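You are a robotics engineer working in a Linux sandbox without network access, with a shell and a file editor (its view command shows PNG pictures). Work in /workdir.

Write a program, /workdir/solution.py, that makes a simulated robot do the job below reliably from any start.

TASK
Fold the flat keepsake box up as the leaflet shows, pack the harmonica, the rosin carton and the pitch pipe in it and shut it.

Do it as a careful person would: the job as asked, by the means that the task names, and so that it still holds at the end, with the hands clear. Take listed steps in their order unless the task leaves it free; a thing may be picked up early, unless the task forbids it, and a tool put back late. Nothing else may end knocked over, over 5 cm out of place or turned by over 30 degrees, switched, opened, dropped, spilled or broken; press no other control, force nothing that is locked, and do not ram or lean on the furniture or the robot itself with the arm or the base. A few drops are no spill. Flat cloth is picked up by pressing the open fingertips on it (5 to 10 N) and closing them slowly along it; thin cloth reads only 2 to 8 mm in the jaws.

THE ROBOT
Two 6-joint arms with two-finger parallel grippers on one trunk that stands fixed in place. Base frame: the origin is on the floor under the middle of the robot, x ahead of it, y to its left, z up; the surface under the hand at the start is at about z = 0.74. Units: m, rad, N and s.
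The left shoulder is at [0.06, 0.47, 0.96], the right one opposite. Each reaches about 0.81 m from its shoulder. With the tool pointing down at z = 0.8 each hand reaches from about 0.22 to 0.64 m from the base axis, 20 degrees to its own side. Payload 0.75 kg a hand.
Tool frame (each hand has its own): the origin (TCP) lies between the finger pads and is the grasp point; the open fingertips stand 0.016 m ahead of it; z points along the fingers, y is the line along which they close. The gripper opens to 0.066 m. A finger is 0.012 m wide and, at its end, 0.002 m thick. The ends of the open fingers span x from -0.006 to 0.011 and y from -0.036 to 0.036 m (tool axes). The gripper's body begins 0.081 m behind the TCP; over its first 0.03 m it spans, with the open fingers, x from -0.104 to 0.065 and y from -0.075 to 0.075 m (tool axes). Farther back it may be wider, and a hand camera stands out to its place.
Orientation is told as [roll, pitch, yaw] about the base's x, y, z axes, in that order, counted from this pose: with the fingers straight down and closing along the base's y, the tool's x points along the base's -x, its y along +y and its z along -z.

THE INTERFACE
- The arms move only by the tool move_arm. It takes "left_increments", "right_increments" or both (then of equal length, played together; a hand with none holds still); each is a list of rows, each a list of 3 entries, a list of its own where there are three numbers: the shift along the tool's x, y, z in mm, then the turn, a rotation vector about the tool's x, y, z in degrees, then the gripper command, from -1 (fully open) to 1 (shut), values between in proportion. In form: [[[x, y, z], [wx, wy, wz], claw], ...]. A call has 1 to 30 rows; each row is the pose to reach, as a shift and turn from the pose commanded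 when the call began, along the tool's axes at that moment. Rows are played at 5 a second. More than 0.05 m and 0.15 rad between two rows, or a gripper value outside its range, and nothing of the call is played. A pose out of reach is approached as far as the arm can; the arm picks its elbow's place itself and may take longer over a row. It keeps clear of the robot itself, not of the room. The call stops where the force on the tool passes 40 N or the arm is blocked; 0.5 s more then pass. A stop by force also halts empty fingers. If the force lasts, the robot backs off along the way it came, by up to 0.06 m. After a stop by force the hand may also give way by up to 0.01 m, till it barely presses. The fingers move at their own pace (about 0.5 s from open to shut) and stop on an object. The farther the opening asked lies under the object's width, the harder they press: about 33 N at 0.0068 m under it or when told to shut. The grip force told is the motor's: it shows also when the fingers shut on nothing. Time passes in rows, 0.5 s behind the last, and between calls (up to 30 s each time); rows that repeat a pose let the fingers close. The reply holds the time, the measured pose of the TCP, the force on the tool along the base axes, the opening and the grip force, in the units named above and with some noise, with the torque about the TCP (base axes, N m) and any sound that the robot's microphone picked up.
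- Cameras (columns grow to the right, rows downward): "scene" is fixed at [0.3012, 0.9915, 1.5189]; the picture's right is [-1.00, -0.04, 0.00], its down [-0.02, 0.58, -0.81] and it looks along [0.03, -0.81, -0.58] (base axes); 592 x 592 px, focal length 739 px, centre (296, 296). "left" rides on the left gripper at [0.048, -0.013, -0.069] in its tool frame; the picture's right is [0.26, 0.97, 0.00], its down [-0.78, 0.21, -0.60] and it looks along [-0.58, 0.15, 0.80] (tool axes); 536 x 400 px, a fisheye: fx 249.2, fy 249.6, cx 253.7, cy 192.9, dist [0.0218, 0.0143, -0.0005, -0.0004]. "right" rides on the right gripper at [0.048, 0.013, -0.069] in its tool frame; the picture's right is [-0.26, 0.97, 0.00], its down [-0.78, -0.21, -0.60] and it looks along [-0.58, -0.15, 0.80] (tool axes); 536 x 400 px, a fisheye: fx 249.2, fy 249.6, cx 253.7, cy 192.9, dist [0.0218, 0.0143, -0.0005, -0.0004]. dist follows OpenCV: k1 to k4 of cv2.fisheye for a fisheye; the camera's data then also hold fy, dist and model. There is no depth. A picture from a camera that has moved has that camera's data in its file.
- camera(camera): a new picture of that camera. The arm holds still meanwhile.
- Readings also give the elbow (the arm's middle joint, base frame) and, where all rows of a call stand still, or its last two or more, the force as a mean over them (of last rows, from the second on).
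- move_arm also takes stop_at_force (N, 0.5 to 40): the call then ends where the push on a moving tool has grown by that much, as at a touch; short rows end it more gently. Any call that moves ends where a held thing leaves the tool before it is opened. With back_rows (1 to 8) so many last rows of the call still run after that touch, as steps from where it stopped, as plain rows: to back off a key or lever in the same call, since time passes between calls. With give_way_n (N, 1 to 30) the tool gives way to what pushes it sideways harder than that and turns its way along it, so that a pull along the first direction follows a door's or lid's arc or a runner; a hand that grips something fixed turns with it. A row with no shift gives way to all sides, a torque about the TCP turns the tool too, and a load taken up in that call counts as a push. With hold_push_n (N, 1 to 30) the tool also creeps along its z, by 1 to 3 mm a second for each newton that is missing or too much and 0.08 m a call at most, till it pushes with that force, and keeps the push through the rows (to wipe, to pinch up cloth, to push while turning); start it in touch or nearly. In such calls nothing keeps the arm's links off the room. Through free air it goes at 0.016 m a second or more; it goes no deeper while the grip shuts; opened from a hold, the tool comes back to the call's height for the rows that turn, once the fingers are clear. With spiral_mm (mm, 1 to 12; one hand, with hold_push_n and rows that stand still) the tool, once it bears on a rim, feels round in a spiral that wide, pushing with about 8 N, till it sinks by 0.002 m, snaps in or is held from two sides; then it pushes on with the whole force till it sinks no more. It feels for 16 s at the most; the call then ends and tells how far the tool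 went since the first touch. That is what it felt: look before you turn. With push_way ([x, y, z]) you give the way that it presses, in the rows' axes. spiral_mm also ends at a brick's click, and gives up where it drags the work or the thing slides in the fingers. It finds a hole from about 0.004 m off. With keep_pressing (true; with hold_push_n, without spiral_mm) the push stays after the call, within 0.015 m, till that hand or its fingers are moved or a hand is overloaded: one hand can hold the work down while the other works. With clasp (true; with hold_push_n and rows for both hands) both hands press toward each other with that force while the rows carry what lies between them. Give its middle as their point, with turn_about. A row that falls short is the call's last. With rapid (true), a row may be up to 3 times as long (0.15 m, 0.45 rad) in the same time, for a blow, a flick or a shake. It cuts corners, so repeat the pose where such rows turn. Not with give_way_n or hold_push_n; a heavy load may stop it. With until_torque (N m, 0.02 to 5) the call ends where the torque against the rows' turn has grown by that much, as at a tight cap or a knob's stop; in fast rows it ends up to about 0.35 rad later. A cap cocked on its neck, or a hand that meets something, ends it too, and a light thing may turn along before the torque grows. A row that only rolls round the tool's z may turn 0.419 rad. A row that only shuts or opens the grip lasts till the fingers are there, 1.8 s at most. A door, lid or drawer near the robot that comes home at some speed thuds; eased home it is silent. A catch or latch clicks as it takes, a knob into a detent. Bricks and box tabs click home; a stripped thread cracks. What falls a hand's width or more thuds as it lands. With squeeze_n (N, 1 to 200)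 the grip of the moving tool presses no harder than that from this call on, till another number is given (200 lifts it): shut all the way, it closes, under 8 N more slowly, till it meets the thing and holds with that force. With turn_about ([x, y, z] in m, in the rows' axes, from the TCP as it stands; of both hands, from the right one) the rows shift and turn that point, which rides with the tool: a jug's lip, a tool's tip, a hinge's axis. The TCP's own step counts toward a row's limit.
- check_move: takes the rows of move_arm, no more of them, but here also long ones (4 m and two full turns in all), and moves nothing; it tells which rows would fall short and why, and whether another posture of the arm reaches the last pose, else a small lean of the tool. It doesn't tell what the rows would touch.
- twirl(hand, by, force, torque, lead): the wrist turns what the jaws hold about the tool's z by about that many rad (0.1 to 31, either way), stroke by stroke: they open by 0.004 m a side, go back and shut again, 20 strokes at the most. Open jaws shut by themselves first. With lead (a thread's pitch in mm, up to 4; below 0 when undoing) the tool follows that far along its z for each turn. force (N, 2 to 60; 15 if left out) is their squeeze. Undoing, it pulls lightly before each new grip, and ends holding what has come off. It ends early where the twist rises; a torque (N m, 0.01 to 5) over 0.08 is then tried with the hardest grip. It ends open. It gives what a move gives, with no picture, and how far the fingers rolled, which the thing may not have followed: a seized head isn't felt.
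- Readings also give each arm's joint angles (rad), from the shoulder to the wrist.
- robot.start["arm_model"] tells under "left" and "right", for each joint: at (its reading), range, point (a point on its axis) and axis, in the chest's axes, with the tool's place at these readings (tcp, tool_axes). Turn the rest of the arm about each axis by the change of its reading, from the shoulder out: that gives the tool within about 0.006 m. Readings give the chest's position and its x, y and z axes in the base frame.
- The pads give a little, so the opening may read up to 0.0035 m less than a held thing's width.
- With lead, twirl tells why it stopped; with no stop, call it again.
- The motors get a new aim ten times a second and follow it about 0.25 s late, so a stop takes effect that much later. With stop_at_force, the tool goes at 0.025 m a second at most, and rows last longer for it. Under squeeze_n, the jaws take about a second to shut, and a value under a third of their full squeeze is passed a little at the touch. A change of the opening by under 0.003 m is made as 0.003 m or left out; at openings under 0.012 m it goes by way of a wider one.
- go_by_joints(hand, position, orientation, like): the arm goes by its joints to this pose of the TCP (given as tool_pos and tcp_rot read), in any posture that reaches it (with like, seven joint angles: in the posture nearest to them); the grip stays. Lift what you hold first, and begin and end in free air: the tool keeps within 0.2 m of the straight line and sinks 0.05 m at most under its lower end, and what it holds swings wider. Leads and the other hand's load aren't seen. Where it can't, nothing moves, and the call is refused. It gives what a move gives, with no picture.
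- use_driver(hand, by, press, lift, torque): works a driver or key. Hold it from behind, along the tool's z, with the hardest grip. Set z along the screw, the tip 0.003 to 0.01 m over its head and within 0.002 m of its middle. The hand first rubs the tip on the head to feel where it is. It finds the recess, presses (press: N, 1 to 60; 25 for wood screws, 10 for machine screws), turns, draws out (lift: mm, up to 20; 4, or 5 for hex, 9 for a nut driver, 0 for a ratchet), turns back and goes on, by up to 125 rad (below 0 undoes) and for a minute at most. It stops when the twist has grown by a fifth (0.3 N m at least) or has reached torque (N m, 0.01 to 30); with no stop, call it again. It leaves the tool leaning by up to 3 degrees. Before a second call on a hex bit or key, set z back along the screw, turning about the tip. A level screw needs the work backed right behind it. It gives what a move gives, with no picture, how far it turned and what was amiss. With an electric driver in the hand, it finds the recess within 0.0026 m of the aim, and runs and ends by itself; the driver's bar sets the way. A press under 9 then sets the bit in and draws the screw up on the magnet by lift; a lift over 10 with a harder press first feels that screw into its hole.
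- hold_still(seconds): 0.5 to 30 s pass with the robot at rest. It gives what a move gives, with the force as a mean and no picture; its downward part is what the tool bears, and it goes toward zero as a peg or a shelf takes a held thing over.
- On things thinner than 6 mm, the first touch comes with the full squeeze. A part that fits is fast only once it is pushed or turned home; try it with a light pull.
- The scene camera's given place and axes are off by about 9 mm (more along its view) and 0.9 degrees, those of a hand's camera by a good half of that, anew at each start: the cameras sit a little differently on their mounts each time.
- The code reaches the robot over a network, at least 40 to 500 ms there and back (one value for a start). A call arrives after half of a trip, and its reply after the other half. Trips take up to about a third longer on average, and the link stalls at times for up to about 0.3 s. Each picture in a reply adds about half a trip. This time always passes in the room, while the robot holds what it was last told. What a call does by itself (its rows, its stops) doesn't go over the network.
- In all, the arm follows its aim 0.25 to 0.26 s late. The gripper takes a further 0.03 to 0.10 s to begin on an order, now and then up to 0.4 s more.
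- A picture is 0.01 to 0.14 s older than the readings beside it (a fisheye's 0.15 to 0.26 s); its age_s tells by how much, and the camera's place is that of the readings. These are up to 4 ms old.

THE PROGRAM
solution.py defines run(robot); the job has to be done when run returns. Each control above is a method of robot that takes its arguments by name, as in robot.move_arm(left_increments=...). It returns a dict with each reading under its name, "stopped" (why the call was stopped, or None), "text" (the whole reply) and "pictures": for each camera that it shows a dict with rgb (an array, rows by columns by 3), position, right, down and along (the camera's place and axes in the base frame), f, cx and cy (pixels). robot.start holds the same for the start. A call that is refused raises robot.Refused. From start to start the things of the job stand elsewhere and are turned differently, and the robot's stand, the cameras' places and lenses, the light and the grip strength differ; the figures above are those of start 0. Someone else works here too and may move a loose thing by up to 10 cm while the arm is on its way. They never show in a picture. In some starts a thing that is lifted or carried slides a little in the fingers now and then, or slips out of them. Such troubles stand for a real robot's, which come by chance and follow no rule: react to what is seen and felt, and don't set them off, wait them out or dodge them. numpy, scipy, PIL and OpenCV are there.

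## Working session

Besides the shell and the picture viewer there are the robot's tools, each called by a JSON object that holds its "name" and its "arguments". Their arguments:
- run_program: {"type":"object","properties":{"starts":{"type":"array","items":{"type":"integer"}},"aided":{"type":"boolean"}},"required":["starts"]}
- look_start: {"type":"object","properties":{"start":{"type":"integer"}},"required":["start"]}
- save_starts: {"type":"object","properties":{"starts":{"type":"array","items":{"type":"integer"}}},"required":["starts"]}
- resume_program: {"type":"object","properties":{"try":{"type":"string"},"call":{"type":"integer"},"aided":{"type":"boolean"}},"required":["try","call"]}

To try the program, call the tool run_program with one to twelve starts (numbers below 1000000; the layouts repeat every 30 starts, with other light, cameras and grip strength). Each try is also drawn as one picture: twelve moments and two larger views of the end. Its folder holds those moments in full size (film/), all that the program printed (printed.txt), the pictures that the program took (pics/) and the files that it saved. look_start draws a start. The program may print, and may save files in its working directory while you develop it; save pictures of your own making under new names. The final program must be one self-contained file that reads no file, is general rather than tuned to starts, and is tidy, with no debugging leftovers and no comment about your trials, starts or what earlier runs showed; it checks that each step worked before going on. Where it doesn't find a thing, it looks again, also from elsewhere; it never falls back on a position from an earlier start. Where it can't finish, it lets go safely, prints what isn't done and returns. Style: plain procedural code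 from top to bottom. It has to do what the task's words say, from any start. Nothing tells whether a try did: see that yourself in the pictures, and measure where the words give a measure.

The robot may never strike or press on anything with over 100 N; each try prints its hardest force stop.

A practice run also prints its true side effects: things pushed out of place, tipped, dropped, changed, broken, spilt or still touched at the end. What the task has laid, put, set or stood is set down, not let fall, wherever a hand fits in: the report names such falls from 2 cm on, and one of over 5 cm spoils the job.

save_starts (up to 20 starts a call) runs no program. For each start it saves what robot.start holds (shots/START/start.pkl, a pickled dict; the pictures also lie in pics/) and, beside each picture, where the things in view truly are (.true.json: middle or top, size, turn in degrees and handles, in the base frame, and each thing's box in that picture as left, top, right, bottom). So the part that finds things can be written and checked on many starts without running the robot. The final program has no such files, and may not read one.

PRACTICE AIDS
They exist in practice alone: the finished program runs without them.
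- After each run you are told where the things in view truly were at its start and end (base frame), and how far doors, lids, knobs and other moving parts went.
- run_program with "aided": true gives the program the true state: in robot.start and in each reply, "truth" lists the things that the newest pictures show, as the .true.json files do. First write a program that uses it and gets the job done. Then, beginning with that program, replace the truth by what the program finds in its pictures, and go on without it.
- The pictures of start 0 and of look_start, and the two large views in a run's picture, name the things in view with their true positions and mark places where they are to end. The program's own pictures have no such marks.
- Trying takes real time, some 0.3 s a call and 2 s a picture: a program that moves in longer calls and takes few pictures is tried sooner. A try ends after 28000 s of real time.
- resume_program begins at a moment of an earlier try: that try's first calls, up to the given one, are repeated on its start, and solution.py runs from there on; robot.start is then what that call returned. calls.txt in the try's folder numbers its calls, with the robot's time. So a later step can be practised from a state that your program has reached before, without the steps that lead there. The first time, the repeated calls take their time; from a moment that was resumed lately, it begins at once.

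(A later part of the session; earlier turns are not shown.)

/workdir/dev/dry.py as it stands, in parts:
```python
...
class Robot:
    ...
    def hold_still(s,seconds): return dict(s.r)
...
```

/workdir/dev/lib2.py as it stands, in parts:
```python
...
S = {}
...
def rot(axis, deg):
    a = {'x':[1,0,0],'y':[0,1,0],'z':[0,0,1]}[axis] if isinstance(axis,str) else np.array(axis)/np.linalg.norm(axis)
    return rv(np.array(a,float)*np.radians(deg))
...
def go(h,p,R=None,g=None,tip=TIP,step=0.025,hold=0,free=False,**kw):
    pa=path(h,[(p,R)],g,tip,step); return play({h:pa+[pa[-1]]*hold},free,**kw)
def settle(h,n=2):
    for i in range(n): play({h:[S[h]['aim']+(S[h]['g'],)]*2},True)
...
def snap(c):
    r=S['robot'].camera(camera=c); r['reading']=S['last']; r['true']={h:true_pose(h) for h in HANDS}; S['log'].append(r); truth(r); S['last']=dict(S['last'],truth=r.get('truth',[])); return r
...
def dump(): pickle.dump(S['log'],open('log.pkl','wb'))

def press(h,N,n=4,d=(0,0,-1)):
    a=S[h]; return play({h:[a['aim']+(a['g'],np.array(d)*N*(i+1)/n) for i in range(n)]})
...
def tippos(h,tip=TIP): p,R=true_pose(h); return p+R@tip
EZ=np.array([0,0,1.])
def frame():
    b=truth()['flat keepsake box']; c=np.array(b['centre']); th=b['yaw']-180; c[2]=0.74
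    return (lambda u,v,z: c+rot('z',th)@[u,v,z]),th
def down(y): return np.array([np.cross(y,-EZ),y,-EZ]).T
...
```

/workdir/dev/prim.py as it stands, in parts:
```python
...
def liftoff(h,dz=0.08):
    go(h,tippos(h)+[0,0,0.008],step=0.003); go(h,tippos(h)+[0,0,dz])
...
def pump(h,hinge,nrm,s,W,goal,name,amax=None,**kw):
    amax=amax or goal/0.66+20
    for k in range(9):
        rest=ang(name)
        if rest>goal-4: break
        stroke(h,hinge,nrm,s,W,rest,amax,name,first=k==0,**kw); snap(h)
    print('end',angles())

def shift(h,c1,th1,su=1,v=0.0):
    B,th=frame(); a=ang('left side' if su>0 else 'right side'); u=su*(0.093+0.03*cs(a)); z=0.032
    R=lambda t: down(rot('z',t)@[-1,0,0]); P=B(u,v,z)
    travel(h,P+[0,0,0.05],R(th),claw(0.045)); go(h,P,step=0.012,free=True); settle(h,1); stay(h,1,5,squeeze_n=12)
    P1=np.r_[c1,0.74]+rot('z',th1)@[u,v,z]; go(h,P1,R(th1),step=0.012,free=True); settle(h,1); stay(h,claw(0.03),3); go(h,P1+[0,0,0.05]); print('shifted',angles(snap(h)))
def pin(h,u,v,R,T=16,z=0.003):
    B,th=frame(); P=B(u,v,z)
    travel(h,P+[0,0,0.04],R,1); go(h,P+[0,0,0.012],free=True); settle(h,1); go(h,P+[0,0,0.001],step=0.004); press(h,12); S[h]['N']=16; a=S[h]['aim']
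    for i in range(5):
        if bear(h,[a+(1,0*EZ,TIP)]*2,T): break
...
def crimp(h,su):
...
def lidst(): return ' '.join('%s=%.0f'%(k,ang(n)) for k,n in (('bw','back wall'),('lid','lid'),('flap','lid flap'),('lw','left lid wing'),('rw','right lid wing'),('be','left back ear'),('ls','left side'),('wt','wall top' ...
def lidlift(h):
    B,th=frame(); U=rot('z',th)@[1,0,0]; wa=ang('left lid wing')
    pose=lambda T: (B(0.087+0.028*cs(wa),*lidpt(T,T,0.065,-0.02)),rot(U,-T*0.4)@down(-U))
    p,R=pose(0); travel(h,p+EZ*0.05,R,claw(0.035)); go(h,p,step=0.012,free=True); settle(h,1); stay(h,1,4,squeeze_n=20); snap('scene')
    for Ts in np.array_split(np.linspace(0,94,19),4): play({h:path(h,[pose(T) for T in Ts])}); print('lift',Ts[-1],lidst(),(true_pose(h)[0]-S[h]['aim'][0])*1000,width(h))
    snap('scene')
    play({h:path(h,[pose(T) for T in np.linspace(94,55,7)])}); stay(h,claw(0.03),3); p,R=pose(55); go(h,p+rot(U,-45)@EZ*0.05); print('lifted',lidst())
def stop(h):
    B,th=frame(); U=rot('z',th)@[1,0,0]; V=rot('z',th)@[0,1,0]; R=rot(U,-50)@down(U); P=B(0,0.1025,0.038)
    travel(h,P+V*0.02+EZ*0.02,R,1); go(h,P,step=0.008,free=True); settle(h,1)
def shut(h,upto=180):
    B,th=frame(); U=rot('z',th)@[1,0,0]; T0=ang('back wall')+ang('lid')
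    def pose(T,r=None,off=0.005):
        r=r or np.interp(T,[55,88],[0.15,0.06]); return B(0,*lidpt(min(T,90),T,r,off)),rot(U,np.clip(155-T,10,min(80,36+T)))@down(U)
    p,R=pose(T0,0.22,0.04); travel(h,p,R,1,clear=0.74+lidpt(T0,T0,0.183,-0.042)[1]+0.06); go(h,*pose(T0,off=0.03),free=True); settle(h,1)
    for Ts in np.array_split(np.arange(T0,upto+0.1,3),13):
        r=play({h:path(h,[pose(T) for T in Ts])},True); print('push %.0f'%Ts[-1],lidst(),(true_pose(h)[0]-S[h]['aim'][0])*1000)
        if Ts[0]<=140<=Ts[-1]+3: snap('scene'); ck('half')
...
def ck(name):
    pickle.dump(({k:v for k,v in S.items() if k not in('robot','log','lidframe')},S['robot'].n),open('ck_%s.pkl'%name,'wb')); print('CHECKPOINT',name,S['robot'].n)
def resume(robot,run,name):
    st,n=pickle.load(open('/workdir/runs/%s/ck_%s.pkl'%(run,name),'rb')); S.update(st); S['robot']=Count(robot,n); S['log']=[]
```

```bash
cd /workdir && python3 -c "
import json
d=json.load(open('shots/19/pics/000_scene.true.json'))
for x in (d if isinstance(d,list) else d.get('things',d)): print(x)
" | cut -c1-420
```

```text
{'name': 'flat keepsake box', 'centre': [0.386, -0.026, 0.741], 'size': [0.183, 0.193, 0.003], 'yaw': 179.0, 'tilt': 0, 'foot_top_z': [0.74, 0.743], 'box': [279, 318, 405, 391]}
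{'name': 'harmonica', 'centre': [0.341, 0.387, 0.749], 'size': [0.1, 0.027, 0.018], 'yaw': -59.0, 'tilt': 0, 'foot_top_z': [0.74, 0.758], 'box': [187, 276, 230, 292]}
{'name': 'flat keepsake box inside', 'top': [0.386, -0.027, 0.743], 'size': [0.156, 0.156], 'yaw': 179.0}
{'name': 'rosin carton', 'centre': [0.276, 0.246, 0.749], 'size': [0.052, 0.034, 0.018], 'yaw': -162.0, 'tilt': 0, 'foot_top_z': [0.74, 0.758], 'box': [209, 307, 235, 326]}
{'name': 'pitch pipe', 'centre': [0.443, 0.278, 0.748], 'size': [0.054, 0.054, 0.017], 'yaw': 76.0, 'tilt': 0, 'foot_top_z': [0.74, 0.757], 'box': [259, 278, 281, 294]}
{'name': 'flat keepsake box right side', 'centre': [0.269, -0.023, 0.741], 'moves': 'turns', 'axis': [0.03, 1.0, 0.0], 'pivot': [0.294, -0.023, 0.741], 'now': 0.0, 'shut_open': [90.0, 0.0], 'box': [267, 349, 340, 396]}
{'name': 'flat keepsake box right front ear', 'centre': [0.272, 0.1, 0.741], 'handles': [[0.277, 0.122, 0.741]], 'moves': 'turns', 'axis': [1.0, -0.03, 0.0], 'pivot': [0.27, 0.071, 0.741], 'now': -0.0, 'shut_open': [90.0, 0.0], 'box': [249, 337, 278, 355]}
{'name': 'flat keepsake box front wall', 'centre': [0.389, 0.097, 0.741], 'moves': 'turns', 'axis': [1.0, -0.03, 0.0], 'pivot': [0.388, 0.071, 0.741], 'now': -0.0, 'shut_open': [90.0, 0.0], 'box': [264, 308, 342, 348]}
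{'name': 'flat keepsake box wall top', 'centre': [0.39, 0.125, 0.741], 'moves': 'turns', 'axis': [1.0, -0.03, 0.0], 'pivot': [0.39, 0.122, 0.741], 'now': -0.0, 'shut_open': [90.0, 0.0], 'box': [263, 308, 325, 338]}
{'name': 'flat keepsake box inner wall', 'centre': [0.39, 0.154, 0.741], 'handles': [[0.391, 0.171, 0.741]], 'moves': 'turns', 'axis': [1.0, -0.03, 0.0], 'pivot': [0.39, 0.129, 0.741], 'now': 0.0, 'shut_open': [90.0, 0.0], 'box': [251, 300, 324, 336]}
{'name': 'flat keepsake box right back ear', 'centre': [0.266, -0.144, 0.741], 'handles': [[0.269, -0.166, 0.741]], 'moves': 'turns', 'axis': [-1.0, 0.03, 0.0], 'pivot': [0.266, -0.116, 0.741], 'now': 0.0, 'shut_open': [90.0, 0.0], 'box': [328, 390, 359, 410]}
{'name': 'flat keepsake box back wall', 'centre': [0.383, -0.148, 0.741], 'moves': 'turns', 'axis': [-1.0, 0.03, 0.0], 'pivot': [0.383, -0.122, 0.741], 'now': -0.0, 'shut_open': [90.0, 0.0], 'box': [341, 355, 423, 403]}
{'name': 'flat keepsake box left side', 'centre': [0.503, -0.029, 0.741], 'moves': 'turns', 'axis': [-0.03, -1.0, 0.0], 'pivot': [0.477, -0.028, 0.741], 'now': 0.0, 'shut_open': [90.0, 0.0], 'box': [344, 314, 421, 354]}
{'name': 'flat keepsake box left front ear', 'centre': [0.506, 0.094, 0.741], 'handles': [[0.496, 0.117, 0.741]], 'moves': 'turns', 'axis': [1.0, -0.03, 0.0], 'pivot': [0.506, 0.064, 0.741], 'now': -0.0, 'shut_open': [90.0, 0.0], 'box': [326, 302, 353, 318]}
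{'name': 'flat keepsake box left back ear', 'centre': [0.5, -0.15, 0.741], 'handles': [[0.489, -0.172, 0.741]], 'moves': 'turns', 'axis': [-1.0, 0.03, 0.0], 'pivot': [0.501, -0.122, 0.741], 'now': 0.0, 'shut_open': [90.0, 0.0], 'box': [405, 346, 437, 367]}
{'name': 'flat keepsake box right lid wing', 'centre': [0.272, -0.265, 0.741], 'handles': [[0.257, -0.277, 0.741]], 'moves': 'turns', 'axis': [0.03, 1.0, 0.0], 'pivot': [0.293, -0.263, 0.741], 'now': 0.0, 'shut_open': [90.0, 0.0], 'box': [359, 403, 405, 436]}
```

View /workdir/start0/pics/000_right.png

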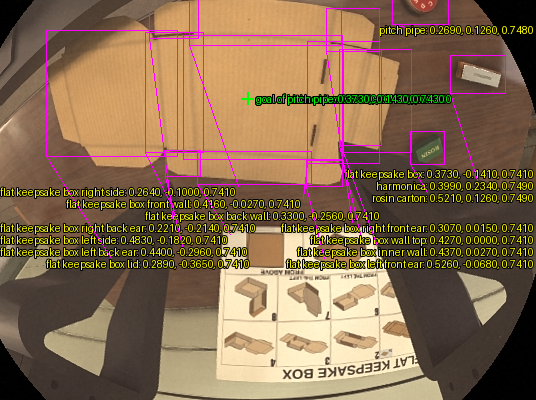

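```bash
cd /workdir && ls runs/001_start0/pics runs/002_start0/pics runs/003_start0/pics 2>/dev/null | head -60; python3 -c "
import pickle
L=pickle.load(open('runs/055_start19/log.pkl','rb'))
for x in L[-1]['truth']: print(x)
" | cut -c1-380
```

```text
runs/003_start0/pics:
000_left.json
000_left.png
000_right.json
000_right.png
000_scene.json
000_scene.png
003_right.json
003_right.png
006_right.json
006_right.png
008_right.json
008_right.png
011_right.json
011_right.png
012_scene.json
012_scene.png
{'name': 'flat keepsake box', 'centre': [0.312, -0.079, 0.741], 'size': [0.183, 0.193, 0.003], 'yaw': 180.0, 'tilt': 0, 'foot_top_z': [0.74, 0.743]}
{'name': 'harmonica', 'centre': [0.341, 0.387, 0.749], 'size': [0.1, 0.027, 0.018], 'yaw': -59.0, 'tilt': 0, 'foot_top_z': [0.74, 0.758]}
{'name': 'rosin carton', 'centre': [0.276, 0.246, 0.749], 'size': [0.052, 0.034, 0.018], 'yaw': -162.0, 'tilt': 0, 'foot_top_z': [0.74, 0.758]}
{'name': 'flat keepsake box wall top', 'centre': [0.313, 0.014, 0.793], 'moves': 'turns', 'axis': [1.0, -0.01, 0.0], 'pivot': [0.313, 0.018, 0.792], 'now': 87.3, 'shut_open': [90.0, 0.0]}
{'name': 'flat keepsake box front wall', 'centre': [0.313, 0.018, 0.767], 'moves': 'turns', 'axis': [1.0, -0.01, 0.0], 'pivot': [0.313, 0.018, 0.741], 'now': 89.5, 'shut_open': [90.0, 0.0]}
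{'name': 'flat keepsake box lid', 'centre': [0.312, -0.122, 0.856], 'moves': 'turns', 'axis': [-1.0, 0.01, 0.0], 'pivot': [0.311, -0.187, 0.791], 'now': 57.4, 'shut_open': [90.0, 0.0]}
{'name': 'flat keepsake box inner wall', 'centre': [0.313, 0.011, 0.768], 'handles': [[0.313, 0.01, 0.751]], 'moves': 'turns', 'axis': [1.0, -0.01, 0.0], 'pivot': [0.313, 0.011, 0.793], 'now': 91.9, 'shut_open': [90.0, 0.0]}
{'name': 'flat keepsake box lid flap', 'centre': [0.312, -0.044, 0.905], 'handles': [[0.312, -0.035, 0.894]], 'moves': 'turns', 'axis': [-1.0, 0.01, 0.0], 'pivot': [0.312, -0.058, 0.921], 'now': 95.3, 'shut_open': [90.0, 0.0]}
{'name': 'flat keepsake box left lid wing', 'centre': [0.398, -0.106, 0.844], 'handles': [[0.398, -0.087, 0.842]], 'moves': 'turns', 'axis': [0.0, 0.71, 0.71], 'pivot': [0.399, -0.123, 0.856], 'now': 91.2, 'shut_open': [90.0, 0.0]}
{'name': 'flat keepsake box right lid wing', 'centre': [0.226, -0.105, 0.844], 'handles': [[0.227, -0.086, 0.842]], 'moves': 'turns', 'axis': [0.0, -0.71, -0.71], 'pivot': [0.225, -0.121, 0.856], 'now': 93.3, 'shut_open': [90.0, 0.0]}
{'name': 'flat keepsake box back wall', 'centre': [0.311, -0.181, 0.767], 'moves': 'turns', 'axis': [-1.0, 0.01, 0.0], 'pivot': [0.311, -0.176, 0.742], 'now': 77.5, 'shut_open': [90.0, 0.0]}
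{'name': 'flat keepsake box right side', 'centre': [0.221, -0.078, 0.767], 'moves': 'turns', 'axis': [0.01, 1.0, 0.0], 'pivot': [0.221, -0.078, 0.742], 'now': 89.9, 'shut_open': [90.0, 0.0]}
{'name': 'box leaflet', 'centre': [0.759, -0.119, 0.873], 'size': [0.42, 0.193, 0.265], 'yaw': -92.0, 'tilt': 0, 'foot_top_z': [0.74, 1.005]}
```

```bash
cd /workdir && cat > dev/e14.py <<'EOF'
def run(robot):
    resume(robot,'055_start19','down'); h='right'
    for N in (5,10,14): press(h,N,2); print(N,lidst())
    print(S['last']['text'])
    B,th=frame(); U=rot('z',th)@[1,0,0]; V=rot('z',th)@[0,1,0]; g='left'
    go(g,tippos(g)+V*0.02+EZ*0.05); R=rot(U,-25)@down(U); P=B(0,0.074,0.054)
    go(g,P+EZ*0.02,R,free=True); settle(g,1); go(g,P,step=0.004); snap('scene')
    for N in (5,10,18,26,34): r=press(g,N,3); print('front',N,lidst(),r['left_ft_force'],(tippos(g)-P)*1000)
    print(S['last']['text'])
    snap('right'); liftoff(h); go(h,tippos(h)+[0,-0.1,0.1]); print('right off',lidst()); snap('scene')
    for i in range(8): go(g,tippos(g)+EZ*0.004*(i+1)); print('up',(tippos(g)-P)*1000,lidst())
    go(g,tippos(g)+V*0.1+EZ*0.05); S['robot'].hold_still(seconds=3); snap('scene'); print('off',lidst())
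    dump()
EOF
cat dev/lib2.py dev/prim.py dev/e14.py > solution.py
```

```text
(no output)
```

{"name": "resume_program", "arguments": {"try": "055_start19", "call": 1112, "aided": true}}

```text
start 19: the program ran to its end; ended at 1710 s after 29 calls; force stops 0; side effects: none; picture: runs/056_start19/film.png
truly, at the start (base frame, m): flat keepsake box middle [0.386, -0.026, 0.741], turned 179.0 degrees; harmonica middle [0.341, 0.387, 0.749], turned -59.0 degrees; flat keepsake box inside top [0.386, -0.027, 0.743], turned 179.0 degrees; rosin carton middle [0.276, 0.246, 0.749], turned -162.0 degrees; pitch pipe middle [0.443, 0.278, 0.748], turned 76.0 degrees; flat keepsake box right side middle [0.269, -0.023, 0.741], turned to 0.0 degrees (shut 90.0, open 0.0); flat keepsake box right front ear middle [0.272, 0.1, 0.741], turned to -0.0 degrees (shut 90.0, open 0.0); flat keepsake box front wall middle [0.389, 0.097, 0.741], turned to -0.0 degrees (shut 90.0, open 0.0); flat keepsake box wall top middle [0.39, 0.125, 0.741], turned to -0.0 degrees (shut 90.0, open 0.0); flat keepsake box inner wall middle [0.39, 0.154, 0.741], turned to 0.0 degrees (shut 90.0, open 0.0); flat keepsake box right back ear middle [0.266, -0.144, 0.741], turned to 0.0 degrees (shut 90.0, open 0.0); flat keepsake box back wall middle [0.383, -0.148, 0.741], turned to -0.0 degrees (shut 90.0, open 0.0); flat keepsake box left side middle [0.503, -0.029, 0.741], turned to 0.0 degrees (shut 90.0, open 0.0); flat keepsake box left front ear middle [0.506, 0.094, 0.741], turned to -0.0 degrees (shut 90.0, open 0.0); flat keepsake box left back ear middle [0.5, -0.15, 0.741], turned to 0.0 degrees (shut 90.0, open 0.0); flat keepsake box right lid wing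 middle [0.272, -0.265, 0.741], turned to 0.0 degrees (shut 90.0, open 0.0)
truly, at the end (base frame, m): flat keepsake box middle [0.312, -0.081, 0.741], turned 180.0 degrees; harmonica middle [0.341, 0.387, 0.749], turned -59.0 degrees; rosin carton middle [0.276, 0.246, 0.749], turned -162.0 degrees; pitch pipe middle [0.443, 0.278, 0.748], turned 76.0 degrees; flat keepsake box lid flap middle [0.312, -0.135, 0.947], turned to 95.7 degrees (shut 90.0, open 0.0); flat keepsake box lid middle [0.311, -0.182, 0.869], turned to 56.3 degrees (shut 90.0, open 0.0); flat keepsake box left lid wing middle [0.398, -0.162, 0.866], turned to 91.2 degrees (shut 90.0, open 0.0); flat keepsake box right lid wing middle [0.226, -0.161, 0.866], turned to 93.3 degrees (shut 90.0, open 0.0); flat keepsake box back wall middle [0.311, -0.194, 0.762], turned to 51.3 degrees (shut 90.0, open 0.0); flat keepsake box wall top middle [0.313, 0.013, 0.793], turned to 87.2 degrees (shut 90.0, open 0.0); flat keepsake box right back ear middle [0.248, -0.174, 0.767], turned to 89.1 degrees (shut 90.0, open 0.0); flat keepsake box front wall middle [0.313, 0.016, 0.767], turned to 89.4 degrees (shut 90.0, open 0.0); flat keepsake box inner wall middle [0.313, 0.009, 0.768], turned to 91.9 degrees (shut 90.0, open 0.0); flat keepsake box right front ear middle [0.251, 0.013, 0.767], turned to 89.6 degrees (shut 90.0, open 0.0); flat keepsake box left front ear middle [0.375, 0.012, 0.767], turned to 89.6 degrees (shut 90.0, open 0.0); flat keepsake box left side middle [0.404, -0.082, 0.767], turned to 89.9 degrees (shut 90.0, open 0.0)
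truly, parts that move: flat keepsake box right side turns from 90 (shut) to 0 (open) degrees: 0 at the start, 0 to 90 on the way, 90 at the end; flat keepsake box right front ear turns from 90 (shut) to 0 (open) degrees: -0 at the start, -0 to 89.6 on the way, 89.6 at the end; flat keepsake box front wall turns from 90 (shut) to 0 (open) degrees: -0 at the start, -0 to 90.1 on the way, 89.4 at the end; flat keepsake box wall top turns from 90 (shut) to 0 (open) degrees: -0 at the start, -0 to 87.3 on the way, 87.2 at the end; flat keepsake box inner wall turns from 90 (shut) to 0 (open) degrees: 0 at the start, 0 to 91.9 on the way, 91.9 at the end; flat keepsake box right back ear turns from 90 (shut) to 0 (open) degrees: 0 at the start, 0 to 108 on the way, 89.1 at the end; flat keepsake box back wall turns from 90 (shut) to 0 (open) degrees: -0 at the start, -0 to 91.2 on the way, 51.3 at the end; flat keepsake box left side turns from 90 (shut) to 0 (open) degrees: 0 at the start, 0 to 89.9 on the way, 89.9 at the end
: 14, the hardest at 69 N
front 5 bw=90 lid=92 flap=95 lw=91 rw=93 be=103 ls=90 wt=87 [0.312, -0.08, 0.741] 180.0 0 [-0.6, 0.3, 2.5] [-1.3  1.8 -2.3]
front 10 bw=90 lid=92 flap=95 lw=91 rw=93 be=103 ls=90 wt=87 [0.312, -0.08, 0.741] 180.0 0 [1.0, -1.7, 3.7] [-2.   3.7 -3.6]
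front 18 bw=90 lid=92 flap=95 lw=91 rw=93 be=103 ls=90 wt=87 [0.312, -0.08, 0.741] 180.0 0 [1.8, -4.1, 9.8] [-1.8  4.1 -4.2]
front 26 bw=90 lid=92 flap=95 lw=91 rw=93 be=103 ls=90 wt=87 [0.312, -0.08, 0.741] 180.0 0 [1.0, -3.0, 15.3] [-1.9  4.5 -4.4]
front 34 bw=91 lid=92 flap=96 lw=91 rw=93 be=103 ls=90 wt=87 [0.312, -0.08, 0.741] 180.0 0 [-0.3, -0.8, 20.3] [-1.9  4.7 -4.4]
clock: 1691.2
left_tool_pos: [0.3039, 0.0001, 0.7995]
left_tcp_rot: [0.082, -0.368, -1.731]
left_ft_force: [-0.3, -0.8, 20.3]
left_wrist_torque: [-0.28, 0.12, 0.19]
left_grip_width: 0.0
left_finger_force: 0.0
left_joint angles: [1.028, 0.63, 0.0, 1.592, 0.302, 0.604, -0.909]
left_elbow: [0.1758, 0.2771, 1.1669]
right_tool_pos: [0.3141, -0.1231, 0.8056]
right_tcp_rot: [0.016, 0.117, -1.548]
right_ft_force: [0.9, 0.8, 7.6]
right_wrist_torque: [-0.09, 0.05, -0.01]
right_grip_width: 0.0
right_finger_force: 0.0
right_joint angles: [0.911, 0.456, 0.0, 1.843, 0.091, 0.745, 2.396]
right_elbow: [0.174, -0.324, 1.2029]
left joints allow a turn about the tool's z of: [2.094, -3.84]
chest position: [-0.0002, -0.0002, 0.9599]
chest axes: [[1.0, 0.0, 0.0002], [0.0, 1.0, 0.0001], [-0.0002, -0.0001, 1.0]]
stops so far: 14, the hardest at 69 N
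right off bw=91 lid=92 flap=96 lw=91 rw=93 be=103 ls=90 wt=87 [0.312, -0.08, 0.742] 180.0 0
up [-0.5  1.7  2.2] bw=89 lid=91 flap=96 lw=91 rw=93 be=103 ls=90 wt=87 [0.312, -0.08, 0.741] 180.0 0
up [-0.1  2.2 10.2] bw=88 lid=89 flap=96 lw=91 rw=93 be=103 ls=90 wt=87 [0.312, -0.081, 0.741] 180.0 0
up [-0.8  2.4 21.3] bw=88 lid=86 flap=96 lw=91 rw=93 be=103 ls=90 wt=87 [0.312, -0.081, 0.741] 180.0 0
up [-1.8  3.2 35.9] bw=87 lid=82 flap=96 lw=91 rw=93 be=103 ls=90 wt=87 [0.312, -0.081, 0.742] 180.0 0
up [-2.4  5.5 54.3] bw=82 lid=62 flap=96 lw=91 rw=93 be=103 ls=90 wt=87 [0.312, -0.081, 0.741] 180.0 0
up [-2.9  6.9 76.7] bw=51 lid=56 flap=96 lw=91 rw=93 be=103 ls=90 wt=87 [0.312, -0.081, 0.741] 180.0 0
up [ -3.9   9.2 102.7] bw=51 lid=56 flap=96 lw=91 rw=93 be=103 ls=90 wt=87 [0.312, -0.081, 0.741] 180.0 0
up [ -5.4  11.9 133.4] bw=51 lid=56 flap=96 lw=91 rw=93 be=103 ls=90 wt=87 [0.312, -0.081, 0.741] 180.0 0
off bw=51 lid=56 flap=96 lw=91 rw=93 be=103 ls=90 wt=87 [0.312, -0.081, 0.741] 180.0 0
```

```bash
cd /workdir && for r in 049 050 052 054; do echo "== $r"; sed -n '/^def run/,$p' runs/${r}_start19/solution.py | cut -c1-260; done; cut -c1-420 runs/050_start19/printed.txt | tail -32
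```

```text
== 049
def run(robot):
    resume(robot,'048_start19','rolled'); h='right'; snap('left')
    def st(tag):
        print(tag,' '.join('%.1f'%ang(k) for k in('front wall','wall top','inner wall','left side')),'tip',(tippos(h)-[0.315,-0.16+0.0967,0.7415])*1000,'w%.1f f%.0f'%(width('left')*1000,ff('left')),S['last'][h+'_ft_force'])
    B,th=frame()
    go(h,tippos(h)+[0,0,0.008],step=0.003); go(h,B(0,-0.08,0.12))
    R=rot('x',18)@rot('y',22)@down(np.array([1.,0,0])); P=B(0.06,0.0967-0.004,0.056)
    travel(h,P+[0.03,-0.09,0.04],R,1); go(h,P+[0,0,0.012],free=True); settle(h,1); snap('scene'); st('above')
    go(h,P,step=0.004); st('on'); stay('left',claw(0.014),2,(0,0,-9)); stay('left',1,4,(0,0,-9),squeeze_n=7); st('loose')
    for N in (8,14,20,26,32,38):
        play({h:[(P-R@TIP,R,1,-EZ*N)]*3}); st('N%d'%N)
    snap('scene'); snap('left'); ck('pressed')
    stay('left',claw(0.05),3); st('open'); go(h,tippos(h)+[0,0,0.008],step=0.003); st('up'); go(h,tippos(h)+[0.02,-0.06,0.02]); st('off'); go('left',tippos('left')+[0,0,0.06]); snap('left'); st('end'); ck('clicked')
== 050
def run(robot):
    resume(robot,'049_start19','clicked'); h='right'
    go('left',[0.33,0.15,0.95]); snap(h)
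    shift(h,(0.385,-0.10),0,v=-0.02); snap('scene')
    pump(h,(-0.087,-0.235),(-1,0),1,0.0425,97,'right lid wing',amax=168); ck('wing1')
    pump(h,(0,-0.330),(0,-1),-1,0.042,100,'lid flap',amax=168); ck('flap'); snap('scene')
    shift(h,(0.385,-0.10),-20,v=-0.02); snap('scene')
    pump(h,(0.087,-0.235),(1,0),-1,0.0425,97,'left lid wing',amax=168,tmax=44); ck('wing2')
    snap('scene'); dump()
== 052
def run(robot):
    resume(robot,'050_start19','flap'); h='right'; t0=time.time(); snap('left'); snap('scene')
    shift(h,(0.385,-0.10),-20,v=-0.02); snap('scene')
    pump(h,(0.087,-0.235),(1,0),-1,0.0425,92,'left lid wing',amax=168,tmax=44); ck('wing2')
    shift(h,(0.31,-0.08),0,v=-0.02); snap('scene'); ck('left')
    go(h,[0.34,-0.3,0.9]); clamp('left'); snap('scene'); lidlift(h); snap('scene'); ck('lifted')
    T=lidbehind(h); snap('scene'); lidpush(h,T,104,4); snap('scene'); lidpush(h,104,40,2); snap('scene'); unclamp('left'); ck('raised'); snap('left'); snap(h)
    dump()
== 054
def run(robot):
    resume(robot,'052_start19','wing2'); h='right'
    shift(h,(0.36,-0.09),0,v=-0.02); snap('scene'); go(h,[0.36,-0.25,0.88])
    pin('left',0,0.092,rot('x',-45)@down(np.array([1.,0,0])),14,0.056); snap(h); crimp(h,1); snap(h); crimp(h,-1); snap(h); liftoff('left'); go('left',[0.33,0.12,0.92]); ck('crimped')
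    shift(h,(0.31,-0.08),0,v=-0.02); go(h,[0.38,-0.3,0.9]); snap(h); snap('scene'); ck('left')
    pin('left',-0.03,-0.02,rot('x',-25)@down(np.array([1.,0,0])),22); snap('left'); lidlift(h); snap('scene'); liftoff('left'); ck('raised'); snap('left'); snap(h)
    dump()
numpy/linalg/_linalg.py:2431: RuntimeWarning: invalid value encountered in det
  r = _umath_linalg.det(a, signature=signature)
Traceback (most recent call last):
  File "solution.py", line 275, in run
    shift(h,(0.385,-0.10),-20,v=-0.02); snap('scene')
    ~~~~~^^^^^^^^^^^^^^^^^^^^^^^^^^^^^
  File "solution.py", line 217, in shift
    travel(h,P+[0,0,0.05],R(th),claw(0.045)); go(h,P,step=0.012,free=True); settle(h,1); stay(h,1,5,squeeze_n=12)
    ~~~~~~^^^^^^^^^^^^^^^^^^^^^^^^^^^^^^^^^^
  File "solution.py", line 156, in travel
    rows=path(h,[(np.r_[here[:2],z],None)],a['g'],tip); q0=ik(a['m'],rows[-1][0]-a['base'],rows[-1][1],a['qd']+a['dq'])[0]; top=np.r_[p[:2],z]; q1=solve(h,top-R@tip,R)
                                                                                                                                                   ~~~~~^^^^^^^^^^^^^^^
  File "solution.py", line 150, in solve
    q,ok=ik(m,p-a['base'],R,[np.arctan2(d[1],d[0])*m['ax'][0][2]+m['at'][0]-np.arctan2(*(m['tcp']-m['pt'][0])[1::-1])*m['ax'][0][2],0.5,1.3,0,1.3,q6])
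         ~~^^^^^^^^^^^^^^^^^^^^^^^^^^^^^^^^^^^^^^^^^^^^^^^^^^^^^^^^^^^^^^^^^^^^^^^^^^^^^^^^^^^^^^^^^^^^^^^^^^^^^^^^^^^^^^^^^^^^^^^^^^^^^^^^^^^^^^^^^^^
  File "solution.py", line 30, in ik
    pp,RR,Jc=fk(m,q); e=np.r_[p-pp,logr(R@RR.T)]
                                   ~~~~^^^^^^^^
  File "solution.py", line 15, in logr
    def logr(R): return Rot.from_matrix(R).as_rotvec()
                        ~~~~~~~~~~~~~~~^^^
  File "scipy/spatial/transform/_rotation.pyx", line 1159, in scipy.spatial.transform._rotation.Rotation.from_matrix
numpy.linalg.LinAlgError: SVD did not converge
```

```bash
cd /workdir && cat > dev/e14.py <<'EOF'
def run(robot):
    resume(robot,'049_start19','clicked'); h='right'; t0=time.time(); T=lambda s: print('TIME',s,int(time.time()-t0),S['robot'].n,S['last']['clock'])
    go('left',[0.33,0.15,0.95]); snap(h)
    shift(h,(0.36,-0.09),0,v=-0.02); snap('scene'); go(h,[0.36,-0.25,0.88])
    pin('left',0,0.092,rot('x',-45)@down(np.array([1.,0,0])),14,0.056); snap(h); crimp(h,1); snap(h); crimp(h,-1); snap(h); liftoff('left'); go('left',[0.33,0.15,0.92]); ck('crimped'); T('crimp')
    shift(h,(0.385,-0.10),0,v=-0.02); snap('scene')
    pump(h,(0,-0.330),(0,-1),-1,0.042,96,'lid flap',amax=168); ck('flap'); snap('scene'); T('flap')
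    pump(h,(-0.087,-0.235),(-1,0),1,0.0425,58,'right lid wing',amax=110); ck('wing1'); T('wing1')
    shift(h,(0.385,-0.10),-20,v=-0.02); snap('scene')
    pump(h,(0.087,-0.235),(1,0),-1,0.0425,58,'left lid wing',amax=110,tmax=44); ck('wing2'); T('wing2')
    shift(h,(0.31,-0.08),0,v=-0.02); go(h,[0.38,-0.3,0.9]); snap(h); snap('scene'); ck('left')
    pin('left',-0.03,-0.02,rot('x',-25)@down(np.array([1.,0,0])),22); snap('left'); lidlift(h); snap('scene'); liftoff('left'); snap('left'); snap(h); snap('scene'); ck('raised'); T('raised')
    stop('left'); snap('left'); shut(h); snap('scene'); snap('left'); ck('down')
    for N in (5,10,15): press(h,N,2); print(N,lidst())
    snap('left'); liftoff(h); snap(h); print('off',lidst()); S['robot'].hold_still(seconds=5); snap(h); snap('scene'); print('off',lidst()); T('end')
    dump()
EOF
cat dev/lib2.py dev/prim.py dev/e14.py > solution.py
```

```text
(no output)
```

{"name": "resume_program", "arguments": {"try": "049_start19", "call": 520, "aided": true}}

```text
start 19: the program ran to its end; ended at 1477 s after 462 calls; force stops 1, the hardest at 44 N; side effects: flat box front is still touched; flat box lid is still touched; picture: runs/057_start19/film.png
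truly, at the start (base frame, m): flat keepsake box middle [0.386, -0.026, 0.741], turned 179.0 degrees; harmonica middle [0.341, 0.387, 0.749], turned -59.0 degrees; flat keepsake box inside top [0.386, -0.027, 0.743], turned 179.0 degrees; rosin carton middle [0.276, 0.246, 0.749], turned -162.0 degrees; pitch pipe middle [0.443, 0.278, 0.748], turned 76.0 degrees; flat keepsake box right side middle [0.269, -0.023, 0.741], turned to 0.0 degrees (shut 90.0, open 0.0); flat keepsake box right front ear middle [0.272, 0.1, 0.741], turned to -0.0 degrees (shut 90.0, open 0.0); flat keepsake box front wall middle [0.389, 0.097, 0.741], turned to -0.0 degrees (shut 90.0, open 0.0); flat keepsake box wall top middle [0.39, 0.125, 0.741], turned to -0.0 degrees (shut 90.0, open 0.0); flat keepsake box inner wall middle [0.39, 0.154, 0.741], turned to 0.0 degrees (shut 90.0, open 0.0); flat keepsake box right back ear middle [0.266, -0.144, 0.741], turned to 0.0 degrees (shut 90.0, open 0.0); flat keepsake box back wall middle [0.383, -0.148, 0.741], turned to -0.0 degrees (shut 90.0, open 0.0); flat keepsake box left side middle [0.503, -0.029, 0.741], turned to 0.0 degrees (shut 90.0, open 0.0); flat keepsake box left front ear middle [0.506, 0.094, 0.741], turned to -0.0 degrees (shut 90.0, open 0.0); flat keepsake box left back ear middle [0.5, -0.15, 0.741], turned to 0.0 degrees (shut 90.0, open 0.0); flat keepsake box right lid wing middle [0.272, -0.265, 0.741], turned to 0.0 degrees (shut 90.0, open 0.0)
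truly, at the end (base frame, m): flat keepsake box middle [0.316, -0.072, 0.741], turned -177.0 degrees; harmonica middle [0.341, 0.387, 0.749], turned -59.0 degrees; rosin carton middle [0.276, 0.246, 0.749], turned -162.0 degrees; flat keepsake box wall top middle [0.311, 0.022, 0.793], turned to 81.9 degrees (shut 90.0, open 0.0); flat keepsake box front wall middle [0.311, 0.025, 0.767], turned to 89.5 degrees (shut 90.0, open 0.0); flat keepsake box inner wall middle [0.312, 0.018, 0.768], turned to 97.3 degrees (shut 90.0, open 0.0); flat keepsake box lid middle [0.319, -0.12, 0.859], turned to 56.2 degrees (shut 90.0, open 0.0); flat keepsake box lid flap middle [0.315, -0.045, 0.913], turned to 93.2 degrees (shut 90.0, open 0.0); flat keepsake box left lid wing middle [0.424, -0.106, 0.857], turned to 23.9 degrees (shut 90.0, open 0.0); flat keepsake box right lid wing middle [0.213, -0.117, 0.857], turned to 23.5 degrees (shut 90.0, open 0.0); flat keepsake box back wall middle [0.322, -0.174, 0.766], turned to 75.3 degrees (shut 90.0, open 0.0); flat keepsake box right side middle [0.224, -0.076, 0.767], turned to 88.7 degrees (shut 90.0, open 0.0); flat keepsake box right back ear middle [0.257, -0.165, 0.768], turned to 96.0 degrees (shut 90.0, open 0.0); box leaflet middle [0.759, -0.119, 0.873], turned -92.0 degrees
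truly, parts that move: flat keepsake box right side turns from 90 (shut) to 0 (open) degrees: 0 at the start, 0 to 89.3 on the way, 88.7 at the end; flat keepsake box right front ear turns from 90 (shut) to 0 (open) degrees: -0 at the start, -0 to 89.6 on the way, 89.6 at the end; flat keepsake box front wall turns from 90 (shut) to 0 (open) degrees: -0 at the start, -0 to 90.1 on the way, 89.5 at the end; flat keepsake box wall top turns from 90 (shut) to 0 (open) degrees: -0 at the start, -0 to 87.7 on the way, 81.9 at the end; flat keepsake box inner wall turns from 90 (shut) to 0 (open) degrees: 0 at the start, 0 to 97.3 on the way, 97.3 at the end; flat keepsake box right back ear turns from 90 (shut) to 0 (open) degrees: 0 at the start, 0 to 172 on the way, 96 at the end; flat keepsake box back wall turns from 90 (shut) to 0 (open) degrees: -0 at the start, -0.6 to 91.8 on the way, 75.3 at the end; flat keepsake box left side turns from 90 (shut) to 0 (open) degrees: 0 at the start, 0 to 89.9 on the way, 88.7 at the end
 lid=-0 flap=93 lw=83 rw=60 be=96 ls=90 wt=88 [0.315, -0.075, 0.741] -178.0 0 [-4.3 -1.5 -3.8] 0.0028
lift 73.11111111111111 bw=62 lid=0 flap=93 lw=82 rw=60 be=96 ls=90 wt=88 [0.317, -0.074, 0.741] -177.0 0 [-1.2 -3.6 -2.2] 0.0028
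lift 94.0 bw=82 lid=3 flap=93 lw=81 rw=60 be=96 ls=90 wt=88 [0.317, -0.073, 0.741] -177.0 0 [-2.4 -0.2  0.9] 0.0028
lifted bw=24 lid=-1 flap=93 lw=56 rw=60 be=96 ls=90 wt=88 [0.317, -0.073, 0.741] -177.0 0
CHECKPOINT raised 948
TIME raised 1419 948 1422.7
push 34 bw=35 lid=-0 flap=93 lw=56 rw=60 be=96 ls=90 wt=88 [0.317, -0.074, 0.742] -177.0 0 [ 1.1 -1.4 -0.7]
push 46 bw=46 lid=2 flap=93 lw=56 rw=60 be=96 ls=90 wt=88 [0.317, -0.074, 0.742] -177.0 0 [ 0.2 -0.2  1.2]
push 58 bw=56 lid=4 flap=93 lw=56 rw=60 be=96 ls=90 wt=88 [0.317, -0.074, 0.741] -177.0 0 [ 0.9 -0.4 -0.6]
push 70 bw=67 lid=5 flap=93 lw=56 rw=60 be=96 ls=90 wt=88 [0.317, -0.074, 0.741] -177.0 0 [0.7 0.6 3.1]
push 82 bw=78 lid=6 flap=93 lw=56 rw=60 be=96 ls=90 wt=88 [0.318, -0.074, 0.741] -176.0 0 [ 2.8 -1.2  2.7]
push 94 bw=86 lid=6 flap=93 lw=56 rw=60 be=96 ls=90 wt=88 [0.317, -0.076, 0.748] -177.0 4 [ 1.2 -0.8 -0.5]
push 106 bw=91 lid=12 flap=93 lw=56 rw=60 be=96 ls=90 wt=88 [0.317, -0.073, 0.742] -177.0 0 [ 2.4 -1.4  0.4]
push 118 bw=91 lid=24 flap=93 lw=56 rw=60 be=96 ls=90 wt=88 [0.317, -0.073, 0.742] -177.0 0 [ 0.8 -0.6  1. ]
push 130 bw=91 lid=38 flap=93 lw=56 rw=60 be=96 ls=90 wt=88 [0.317, -0.073, 0.741] -177.0 0 [-0.3  0.3 -0.1]
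push 142 bw=91 lid=46 flap=93 lw=52 rw=51 be=105 ls=90 wt=87 [0.318, -0.072, 0.741] -177.0 0 [ 1.1 -0.5  1.9]
CHECKPOINT half 967
push 154 bw=92 lid=54 flap=93 lw=35 rw=35 be=130 ls=89 wt=83 [0.319, -0.071, 0.741] -177.0 0 [ 2.2 -0.2  4.6]
push 166 bw=92 lid=72 flap=93 lw=10 rw=10 be=125 ls=89 wt=82 [0.319, -0.071, 0.741] -177.0 0 [ 1.5  3.  -1.1]
push 178 bw=91 lid=74 flap=93 lw=7 rw=7 be=117 ls=89 wt=82 [0.317, -0.072, 0.741] -177.0 0 [0.1 0.3 8.1]
CHECKPOINT down 972
STOPPED stopped in row 2 (right hand): the force on the tool passed its limit at 44 N (the reading [0.7, -1.0, 1.1]
5 bw=91 lid=75 flap=93 lw=7 rw=7 be=115 ls=89 wt=82 [0.317, -0.072, 0.741] -177.0 0
10 bw=91 lid=75 flap=93 lw=6 rw=6 be=112 ls=89 wt=82 [0.317, -0.072, 0.741] -177.0 0
15 bw=91 lid=75 flap=93 lw=6 rw=6 be=112 ls=89 wt=82 [0.317, -0.072, 0.741] -177.0 0
off bw=76 lid=56 flap=93 lw=24 rw=24 be=112 ls=89 wt=82 [0.316, -0.072, 0.741] -177.0 0
off bw=75 lid=56 flap=93 lw=24 rw=24 be=112 ls=89 wt=82 [0.316, -0.072, 0.741] -177.0 0
TIME end 1562 982 1470.6
```

```bash
cd /workdir && cut -c1-330 runs/057_start19/printed.txt
```

```text
shifted fw=89 iw=92 lbe=79 lfe=90 ls=89 rbe=79 rfe=90 rs=89 wt=88 | [0.364, -0.099, 0.742] -180.0 0
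left back ear 79 s1 [98/96 w63 f0] [138/138 w36 f0] [172/180 w7 f27] [172 w7 f27] fw=89 iw=92 lbe=97 lfe=90 ls=90 rbe=79 rfe=90 rs=89 wt=88 | [0.366, -0.1, 0.742] -179.0 0
right back ear 79 s1 [102/96 w64 f0] [141/138 w36 f0] [172/180 w7 f25] [172 w7 f26] fw=89 iw=92 lbe=97 lfe=90 ls=90 rbe=96 rfe=90 rs=89 wt=88 | [0.369, -0.099, 0.742] -178.0 0
CHECKPOINT crimped 563
TIME crimp 168 563 878.4
shifted fw=89 iw=92 lbe=97 lfe=90 ls=90 rbe=96 rfe=90 rs=89 wt=88 | [0.388, -0.099, 0.742] 180.0 0
lid flap rest 0 d 18 [a0 in-18 c0 w66 f0 z24] LOST fw=89 iw=92 lbe=97 lfe=90 ls=90 rbe=96 rfe=90 rs=89 wt=88 | [0.389, -0.099, 0.742] 180.0 0
lid flap rest 0 d 18 [a0 in-17 c0 w65 f0 z26] t28 [a14 in-18 c1 w52 f0 z25] LOST fw=89 iw=92 lbe=97 lfe=90 ls=90 lf=14 rbe=96 rfe=90 rs=89 wt=88 | [0.389, -0.1, 0.742] 180.0 0
lid flap rest 14 d 19 [a14 in-17 c0 w65 f0 z26] t24 [a48 in-17 c0 w55 f9 z30] t50 [a83 in-15 c0 w44 f10 z26] t50 [a83 in-15 c0 w44 f9 z28] fw=89 iw=92 lbe=97 lfe=90 ls=90 lf=44 rbe=96 rfe=90 rs=89 wt=88 | [0.389, -0.1, 0.742] 180.0 0
lid flap rest 44 d 28 [a44 in-26 c0 w66 f1 z25] t24 [a100 in-26 c1 w32 f0 z29] t50 [a139 in-27 c1 w18 f0 z25] fw=89 iw=92 lbe=97 lfe=90 ls=90 lf=75 rbe=96 rfe=90 rs=89 wt=88 | [0.388, -0.101, 0.742] 180.0 0
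lid flap rest 75 d 39 [a75 in-38 c0 w66 f2 z27] t24 [a102 in-38 c1 w43 f0 z31] t50 [a141 in-38 c1 w24 f0 z28] a~160 r29 [a156 in-38 c1 w16 f0 z28] a~169 r31 [a164 in-38 c1 w11 f0 z26] fw=89 iw=92 lbe=97 lfe=90 ls=90 lf=91 rbe=96 rfe=90 rs=89 wt=88 | [0.388, -0.102, 0.742] 179.0 0
lid flap rest 91 d 39 [a91 in-38 c0 w66 f0 z24] t24 [a103 in-38 c1 w42 f0 z28] t50 [a142 in-39 c1 w25 f0 z24] a~159 r30 [a155 in-40 c2 w17 f0 z32] a~168 r32 [a164 in-39 c1 w11 f0 z25] fw=89 iw=92 lbe=96 lfe=90 ls=90 lf=94 rbe=96 rfe=90 rs=89 wt=88 | [0.388, -0.103, 0.742] 179.0 0
end fw=89 iw=92 lbe=96 lfe=90 ls=90 lf=94 rbe=96 rfe=90 rs=89 wt=88 | [0.388, -0.103, 0.742] 179.0 0
CHECKPOINT flap 710
TIME flap 645 711 1088.0
right lid wing rest 0 d 17 [a0 in-15 c0 w66 f1 z26] LOST fw=89 iw=92 lbe=96 lfe=90 ls=90 lf=94 rbe=96 rfe=90 rs=89 wt=88 | [0.388, -0.103, 0.742] 179.0 0
right lid wing rest 0 d 17 [a0 in-17 c0 w66 f1 z30] LOST fw=89 iw=92 lbe=96 lfe=90 ls=90 lf=94 rbe=96 rfe=90 rlw=1 rs=89 wt=88 | [0.388, -0.103, 0.742] 179.0 0
right lid wing rest 1 d 17 [a1 in-15 c0 w66 f0 z28] t28 [a42 in-15 c0 w53 f10 z30] t50 [a68 in-16 c0 w48 f9 z24] t50 [a68 in-16 c0 w48 f10 z30] fw=89 iw=92 lbe=96 lfe=90 ls=90 lf=94 rbe=96 rfe=90 rlw=35 rs=89 wt=88 | [0.388, -0.103, 0.742] 179.0 0
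right lid wing rest 35 d 23 [a35 in-23 c1 w66 f0 z25] t24 [a101 in-23 c2 w27 f0 z28] t50 [a105 in-24 c2 w37 f0 z29] fw=89 iw=92 lbe=96 lfe=90 ls=90 lf=94 rbe=96 rfe=90 rlw=60 rs=89 wt=88 | [0.386, -0.103, 0.742] 179.0 0
end fw=89 iw=92 lbe=96 lfe=90 ls=90 lf=94 rbe=96 rfe=90 rlw=60 rs=89 wt=88 | [0.386, -0.103, 0.742] 179.0 0
CHECKPOINT wing1 804
TIME wing1 957 804 1217.5
shifted fw=89 iw=92 lbe=96 lfe=90 ls=90 lf=94 rbe=96 rfe=90 rlw=60 rs=89 wt=88 | [0.393, -0.091, 0.742] 160.0 0
left lid wing rest 0 d 17 [a0 in-17 c0 w66 f0 z25] LOST fw=89 iw=92 lbe=96 lfe=90 ls=90 lf=93 rbe=96 rfe=90 rlw=60 rs=89 wt=88 | [0.393, -0.09, 0.742] 160.0 0
left lid wing rest 0 d 17 [a0 in-17 c0 w66 f0 z26] LOST fw=89 iw=92 lbe=96 lfe=90 llw=1 ls=90 lf=93 rbe=96 rfe=90 rlw=60 rs=89 wt=88 | [0.392, -0.09, 0.742] 160.0 0
left lid wing rest 1 d 17 [a1 in-17 c0 w66 f0 z26] LOST fw=89 iw=92 lbe=96 lfe=90 llw=7 ls=90 lf=93 rbe=96 rfe=90 rlw=60 rs=89 wt=88 | [0.392, -0.09, 0.742] 160.0 0
left lid wing rest 7 d 17 [a7 in-19 c0 w66 f0 z27] t28 [a48 in-14 c-1 w52 f8 z13] LOST fw=89 iw=92 lbe=96 lfe=90 llw=22 ls=90 lf=93 rbe=96 rfe=90 rlw=60 rs=89 wt=88 | [0.391, -0.09, 0.742] 159.0 0
STOPPED stopped in row 3 (right hand): the held thing left the tool; the commanded pose is now the [0.3, 2.1, 3.4]
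left lid wing rest 22 d 19 [a22 in-21 c0 w65 f0 z24] t24 [a59 in-20 c0 w54 f10 z23] t44 [a107 in-19 c-1 w32 f0 z34] fw=89 iw=92 lbe=96 lfe=90 llw=56 ls=90 lf=93 rbe=96 rfe=90 rlw=60 rs=89 wt=88 | [0.389, -0.09, 0.742] 159.0 0
end fw=89 iw=92 lbe=96 lfe=90 llw=56 ls=90 lf=93 rbe=96 rfe=90 rlw=60 rs=89 wt=88 | [0.389, -0.09, 0.742] 159.0 0
CHECKPOINT wing2 908
TIME wing2 1298 908 1367.5
shifted fw=89 iw=92 lbe=96 lfe=90 llw=56 ls=90 lf=93 rbe=96 rfe=90 rlw=60 rs=89 wt=88 | [0.314, -0.079, 0.742] -180.0 0
CHECKPOINT left 920
lift 20.88888888888889 bw=14 lid=-0 flap=93 lw=82 rw=60 be=96 ls=90 wt=88 [0.315, -0.076, 0.741] -179.0 0 [-5.4 -1.8 -6.1] 0.003
lift 47.0 bw=40 lid=-0 flap=93 lw=83 rw=60 be=96 ls=90 wt=88 [0.315, -0.075, 0.741] -178.0 0 [-4.3 -1.5 -3.8] 0.0028
lift 73.11111111111111 bw=62 lid=0 flap=93 lw=82 rw=60 be=96 ls=90 wt=88 [0.317, -0.074, 0.741] -177.0 0 [-1.2 -3.6 -2.2] 0.0028
lift 94.0 bw=82 lid=3 flap=93 lw=81 rw=60 be=96 ls=90 wt=88 [0.317, -0.073, 0.741] -177.0 0 [-2.4 -0.2  0.9] 0.0028
lifted bw=24 lid=-1 flap=93 lw=56 rw=60 be=96 ls=90 wt=88 [0.317, -0.073, 0.741] -177.0 0
CHECKPOINT raised 948
TIME raised 1419 948 1422.7
push 34 bw=35 lid=-0 flap=93 lw=56 rw=60 be=96 ls=90 wt=88 [0.317, -0.074, 0.742] -177.0 0 [ 1.1 -1.4 -0.7]
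push 46 bw=46 lid=2 flap=93 lw=56 rw=60 be=96 ls=90 wt=88 [0.317, -0.074, 0.742] -177.0 0 [ 0.2 -0.2  1.2]
push 58 bw=56 lid=4 flap=93 lw=56 rw=60 be=96 ls=90 wt=88 [0.317, -0.074, 0.741] -177.0 0 [ 0.9 -0.4 -0.6]
push 70 bw=67 lid=5 flap=93 lw=56 rw=60 be=96 ls=90 wt=88 [0.317, -0.074, 0.741] -177.0 0 [0.7 0.6 3.1]
push 82 bw=78 lid=6 flap=93 lw=56 rw=60 be=96 ls=90 wt=88 [0.318, -0.074, 0.741] -176.0 0 [ 2.8 -1.2  2.7]
push 94 bw=86 lid=6 flap=93 lw=56 rw=60 be=96 ls=90 wt=88 [0.317, -0.076, 0.748] -177.0 4 [ 1.2 -0.8 -0.5]
push 106 bw=91 lid=12 flap=93 lw=56 rw=60 be=96 ls=90 wt=88 [0.317, -0.073, 0.742] -177.0 0 [ 2.4 -1.4  0.4]
push 118 bw=91 lid=24 flap=93 lw=56 rw=60 be=96 ls=90 wt=88 [0.317, -0.073, 0.742] -177.0 0 [ 0.8 -0.6  1. ]
push 130 bw=91 lid=38 flap=93 lw=56 rw=60 be=96 ls=90 wt=88 [0.317, -0.073, 0.741] -177.0 0 [-0.3  0.3 -0.1]
push 142 bw=91 lid=46 flap=93 lw=52 rw=51 be=105 ls=90 wt=87 [0.318, -0.072, 0.741] -177.0 0 [ 1.1 -0.5  1.9]
CHECKPOINT half 967
push 154 bw=92 lid=54 flap=93 lw=35 rw=35 be=130 ls=89 wt=83 [0.319, -0.071, 0.741] -177.0 0 [ 2.2 -0.2  4.6]
push 166 bw=92 lid=72 flap=93 lw=10 rw=10 be=125 ls=89 wt=82 [0.319, -0.071, 0.741] -177.0 0 [ 1.5  3.  -1.1]
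push 178 bw=91 lid=74 flap=93 lw=7 rw=7 be=117 ls=89 wt=82 [0.317, -0.072, 0.741] -177.0 0 [0.1 0.3 8.1]
CHECKPOINT down 972
STOPPED stopped in row 2 (right hand): the force on the tool passed its limit at 44 N (the reading [0.7, -1.0, 1.1]
5 bw=91 lid=75 flap=93 lw=7 rw=7 be=115 ls=89 wt=82 [0.317, -0.072, 0.741] -177.0 0
10 bw=91 lid=75 flap=93 lw=6 rw=6 be=112 ls=89 wt=82 [0.317, -0.072, 0.741] -177.0 0
15 bw=91 lid=75 flap=93 lw=6 rw=6 be=112 ls=89 wt=82 [0.317, -0.072, 0.741] -177.0 0
off bw=76 lid=56 flap=93 lw=24 rw=24 be=112 ls=89 wt=82 [0.316, -0.072, 0.741] -177.0 0
off bw=75 lid=56 flap=93 lw=24 rw=24 be=112 ls=89 wt=82 [0.316, -0.072, 0.741] -177.0 0
TIME end 1562 982 1470.6
```

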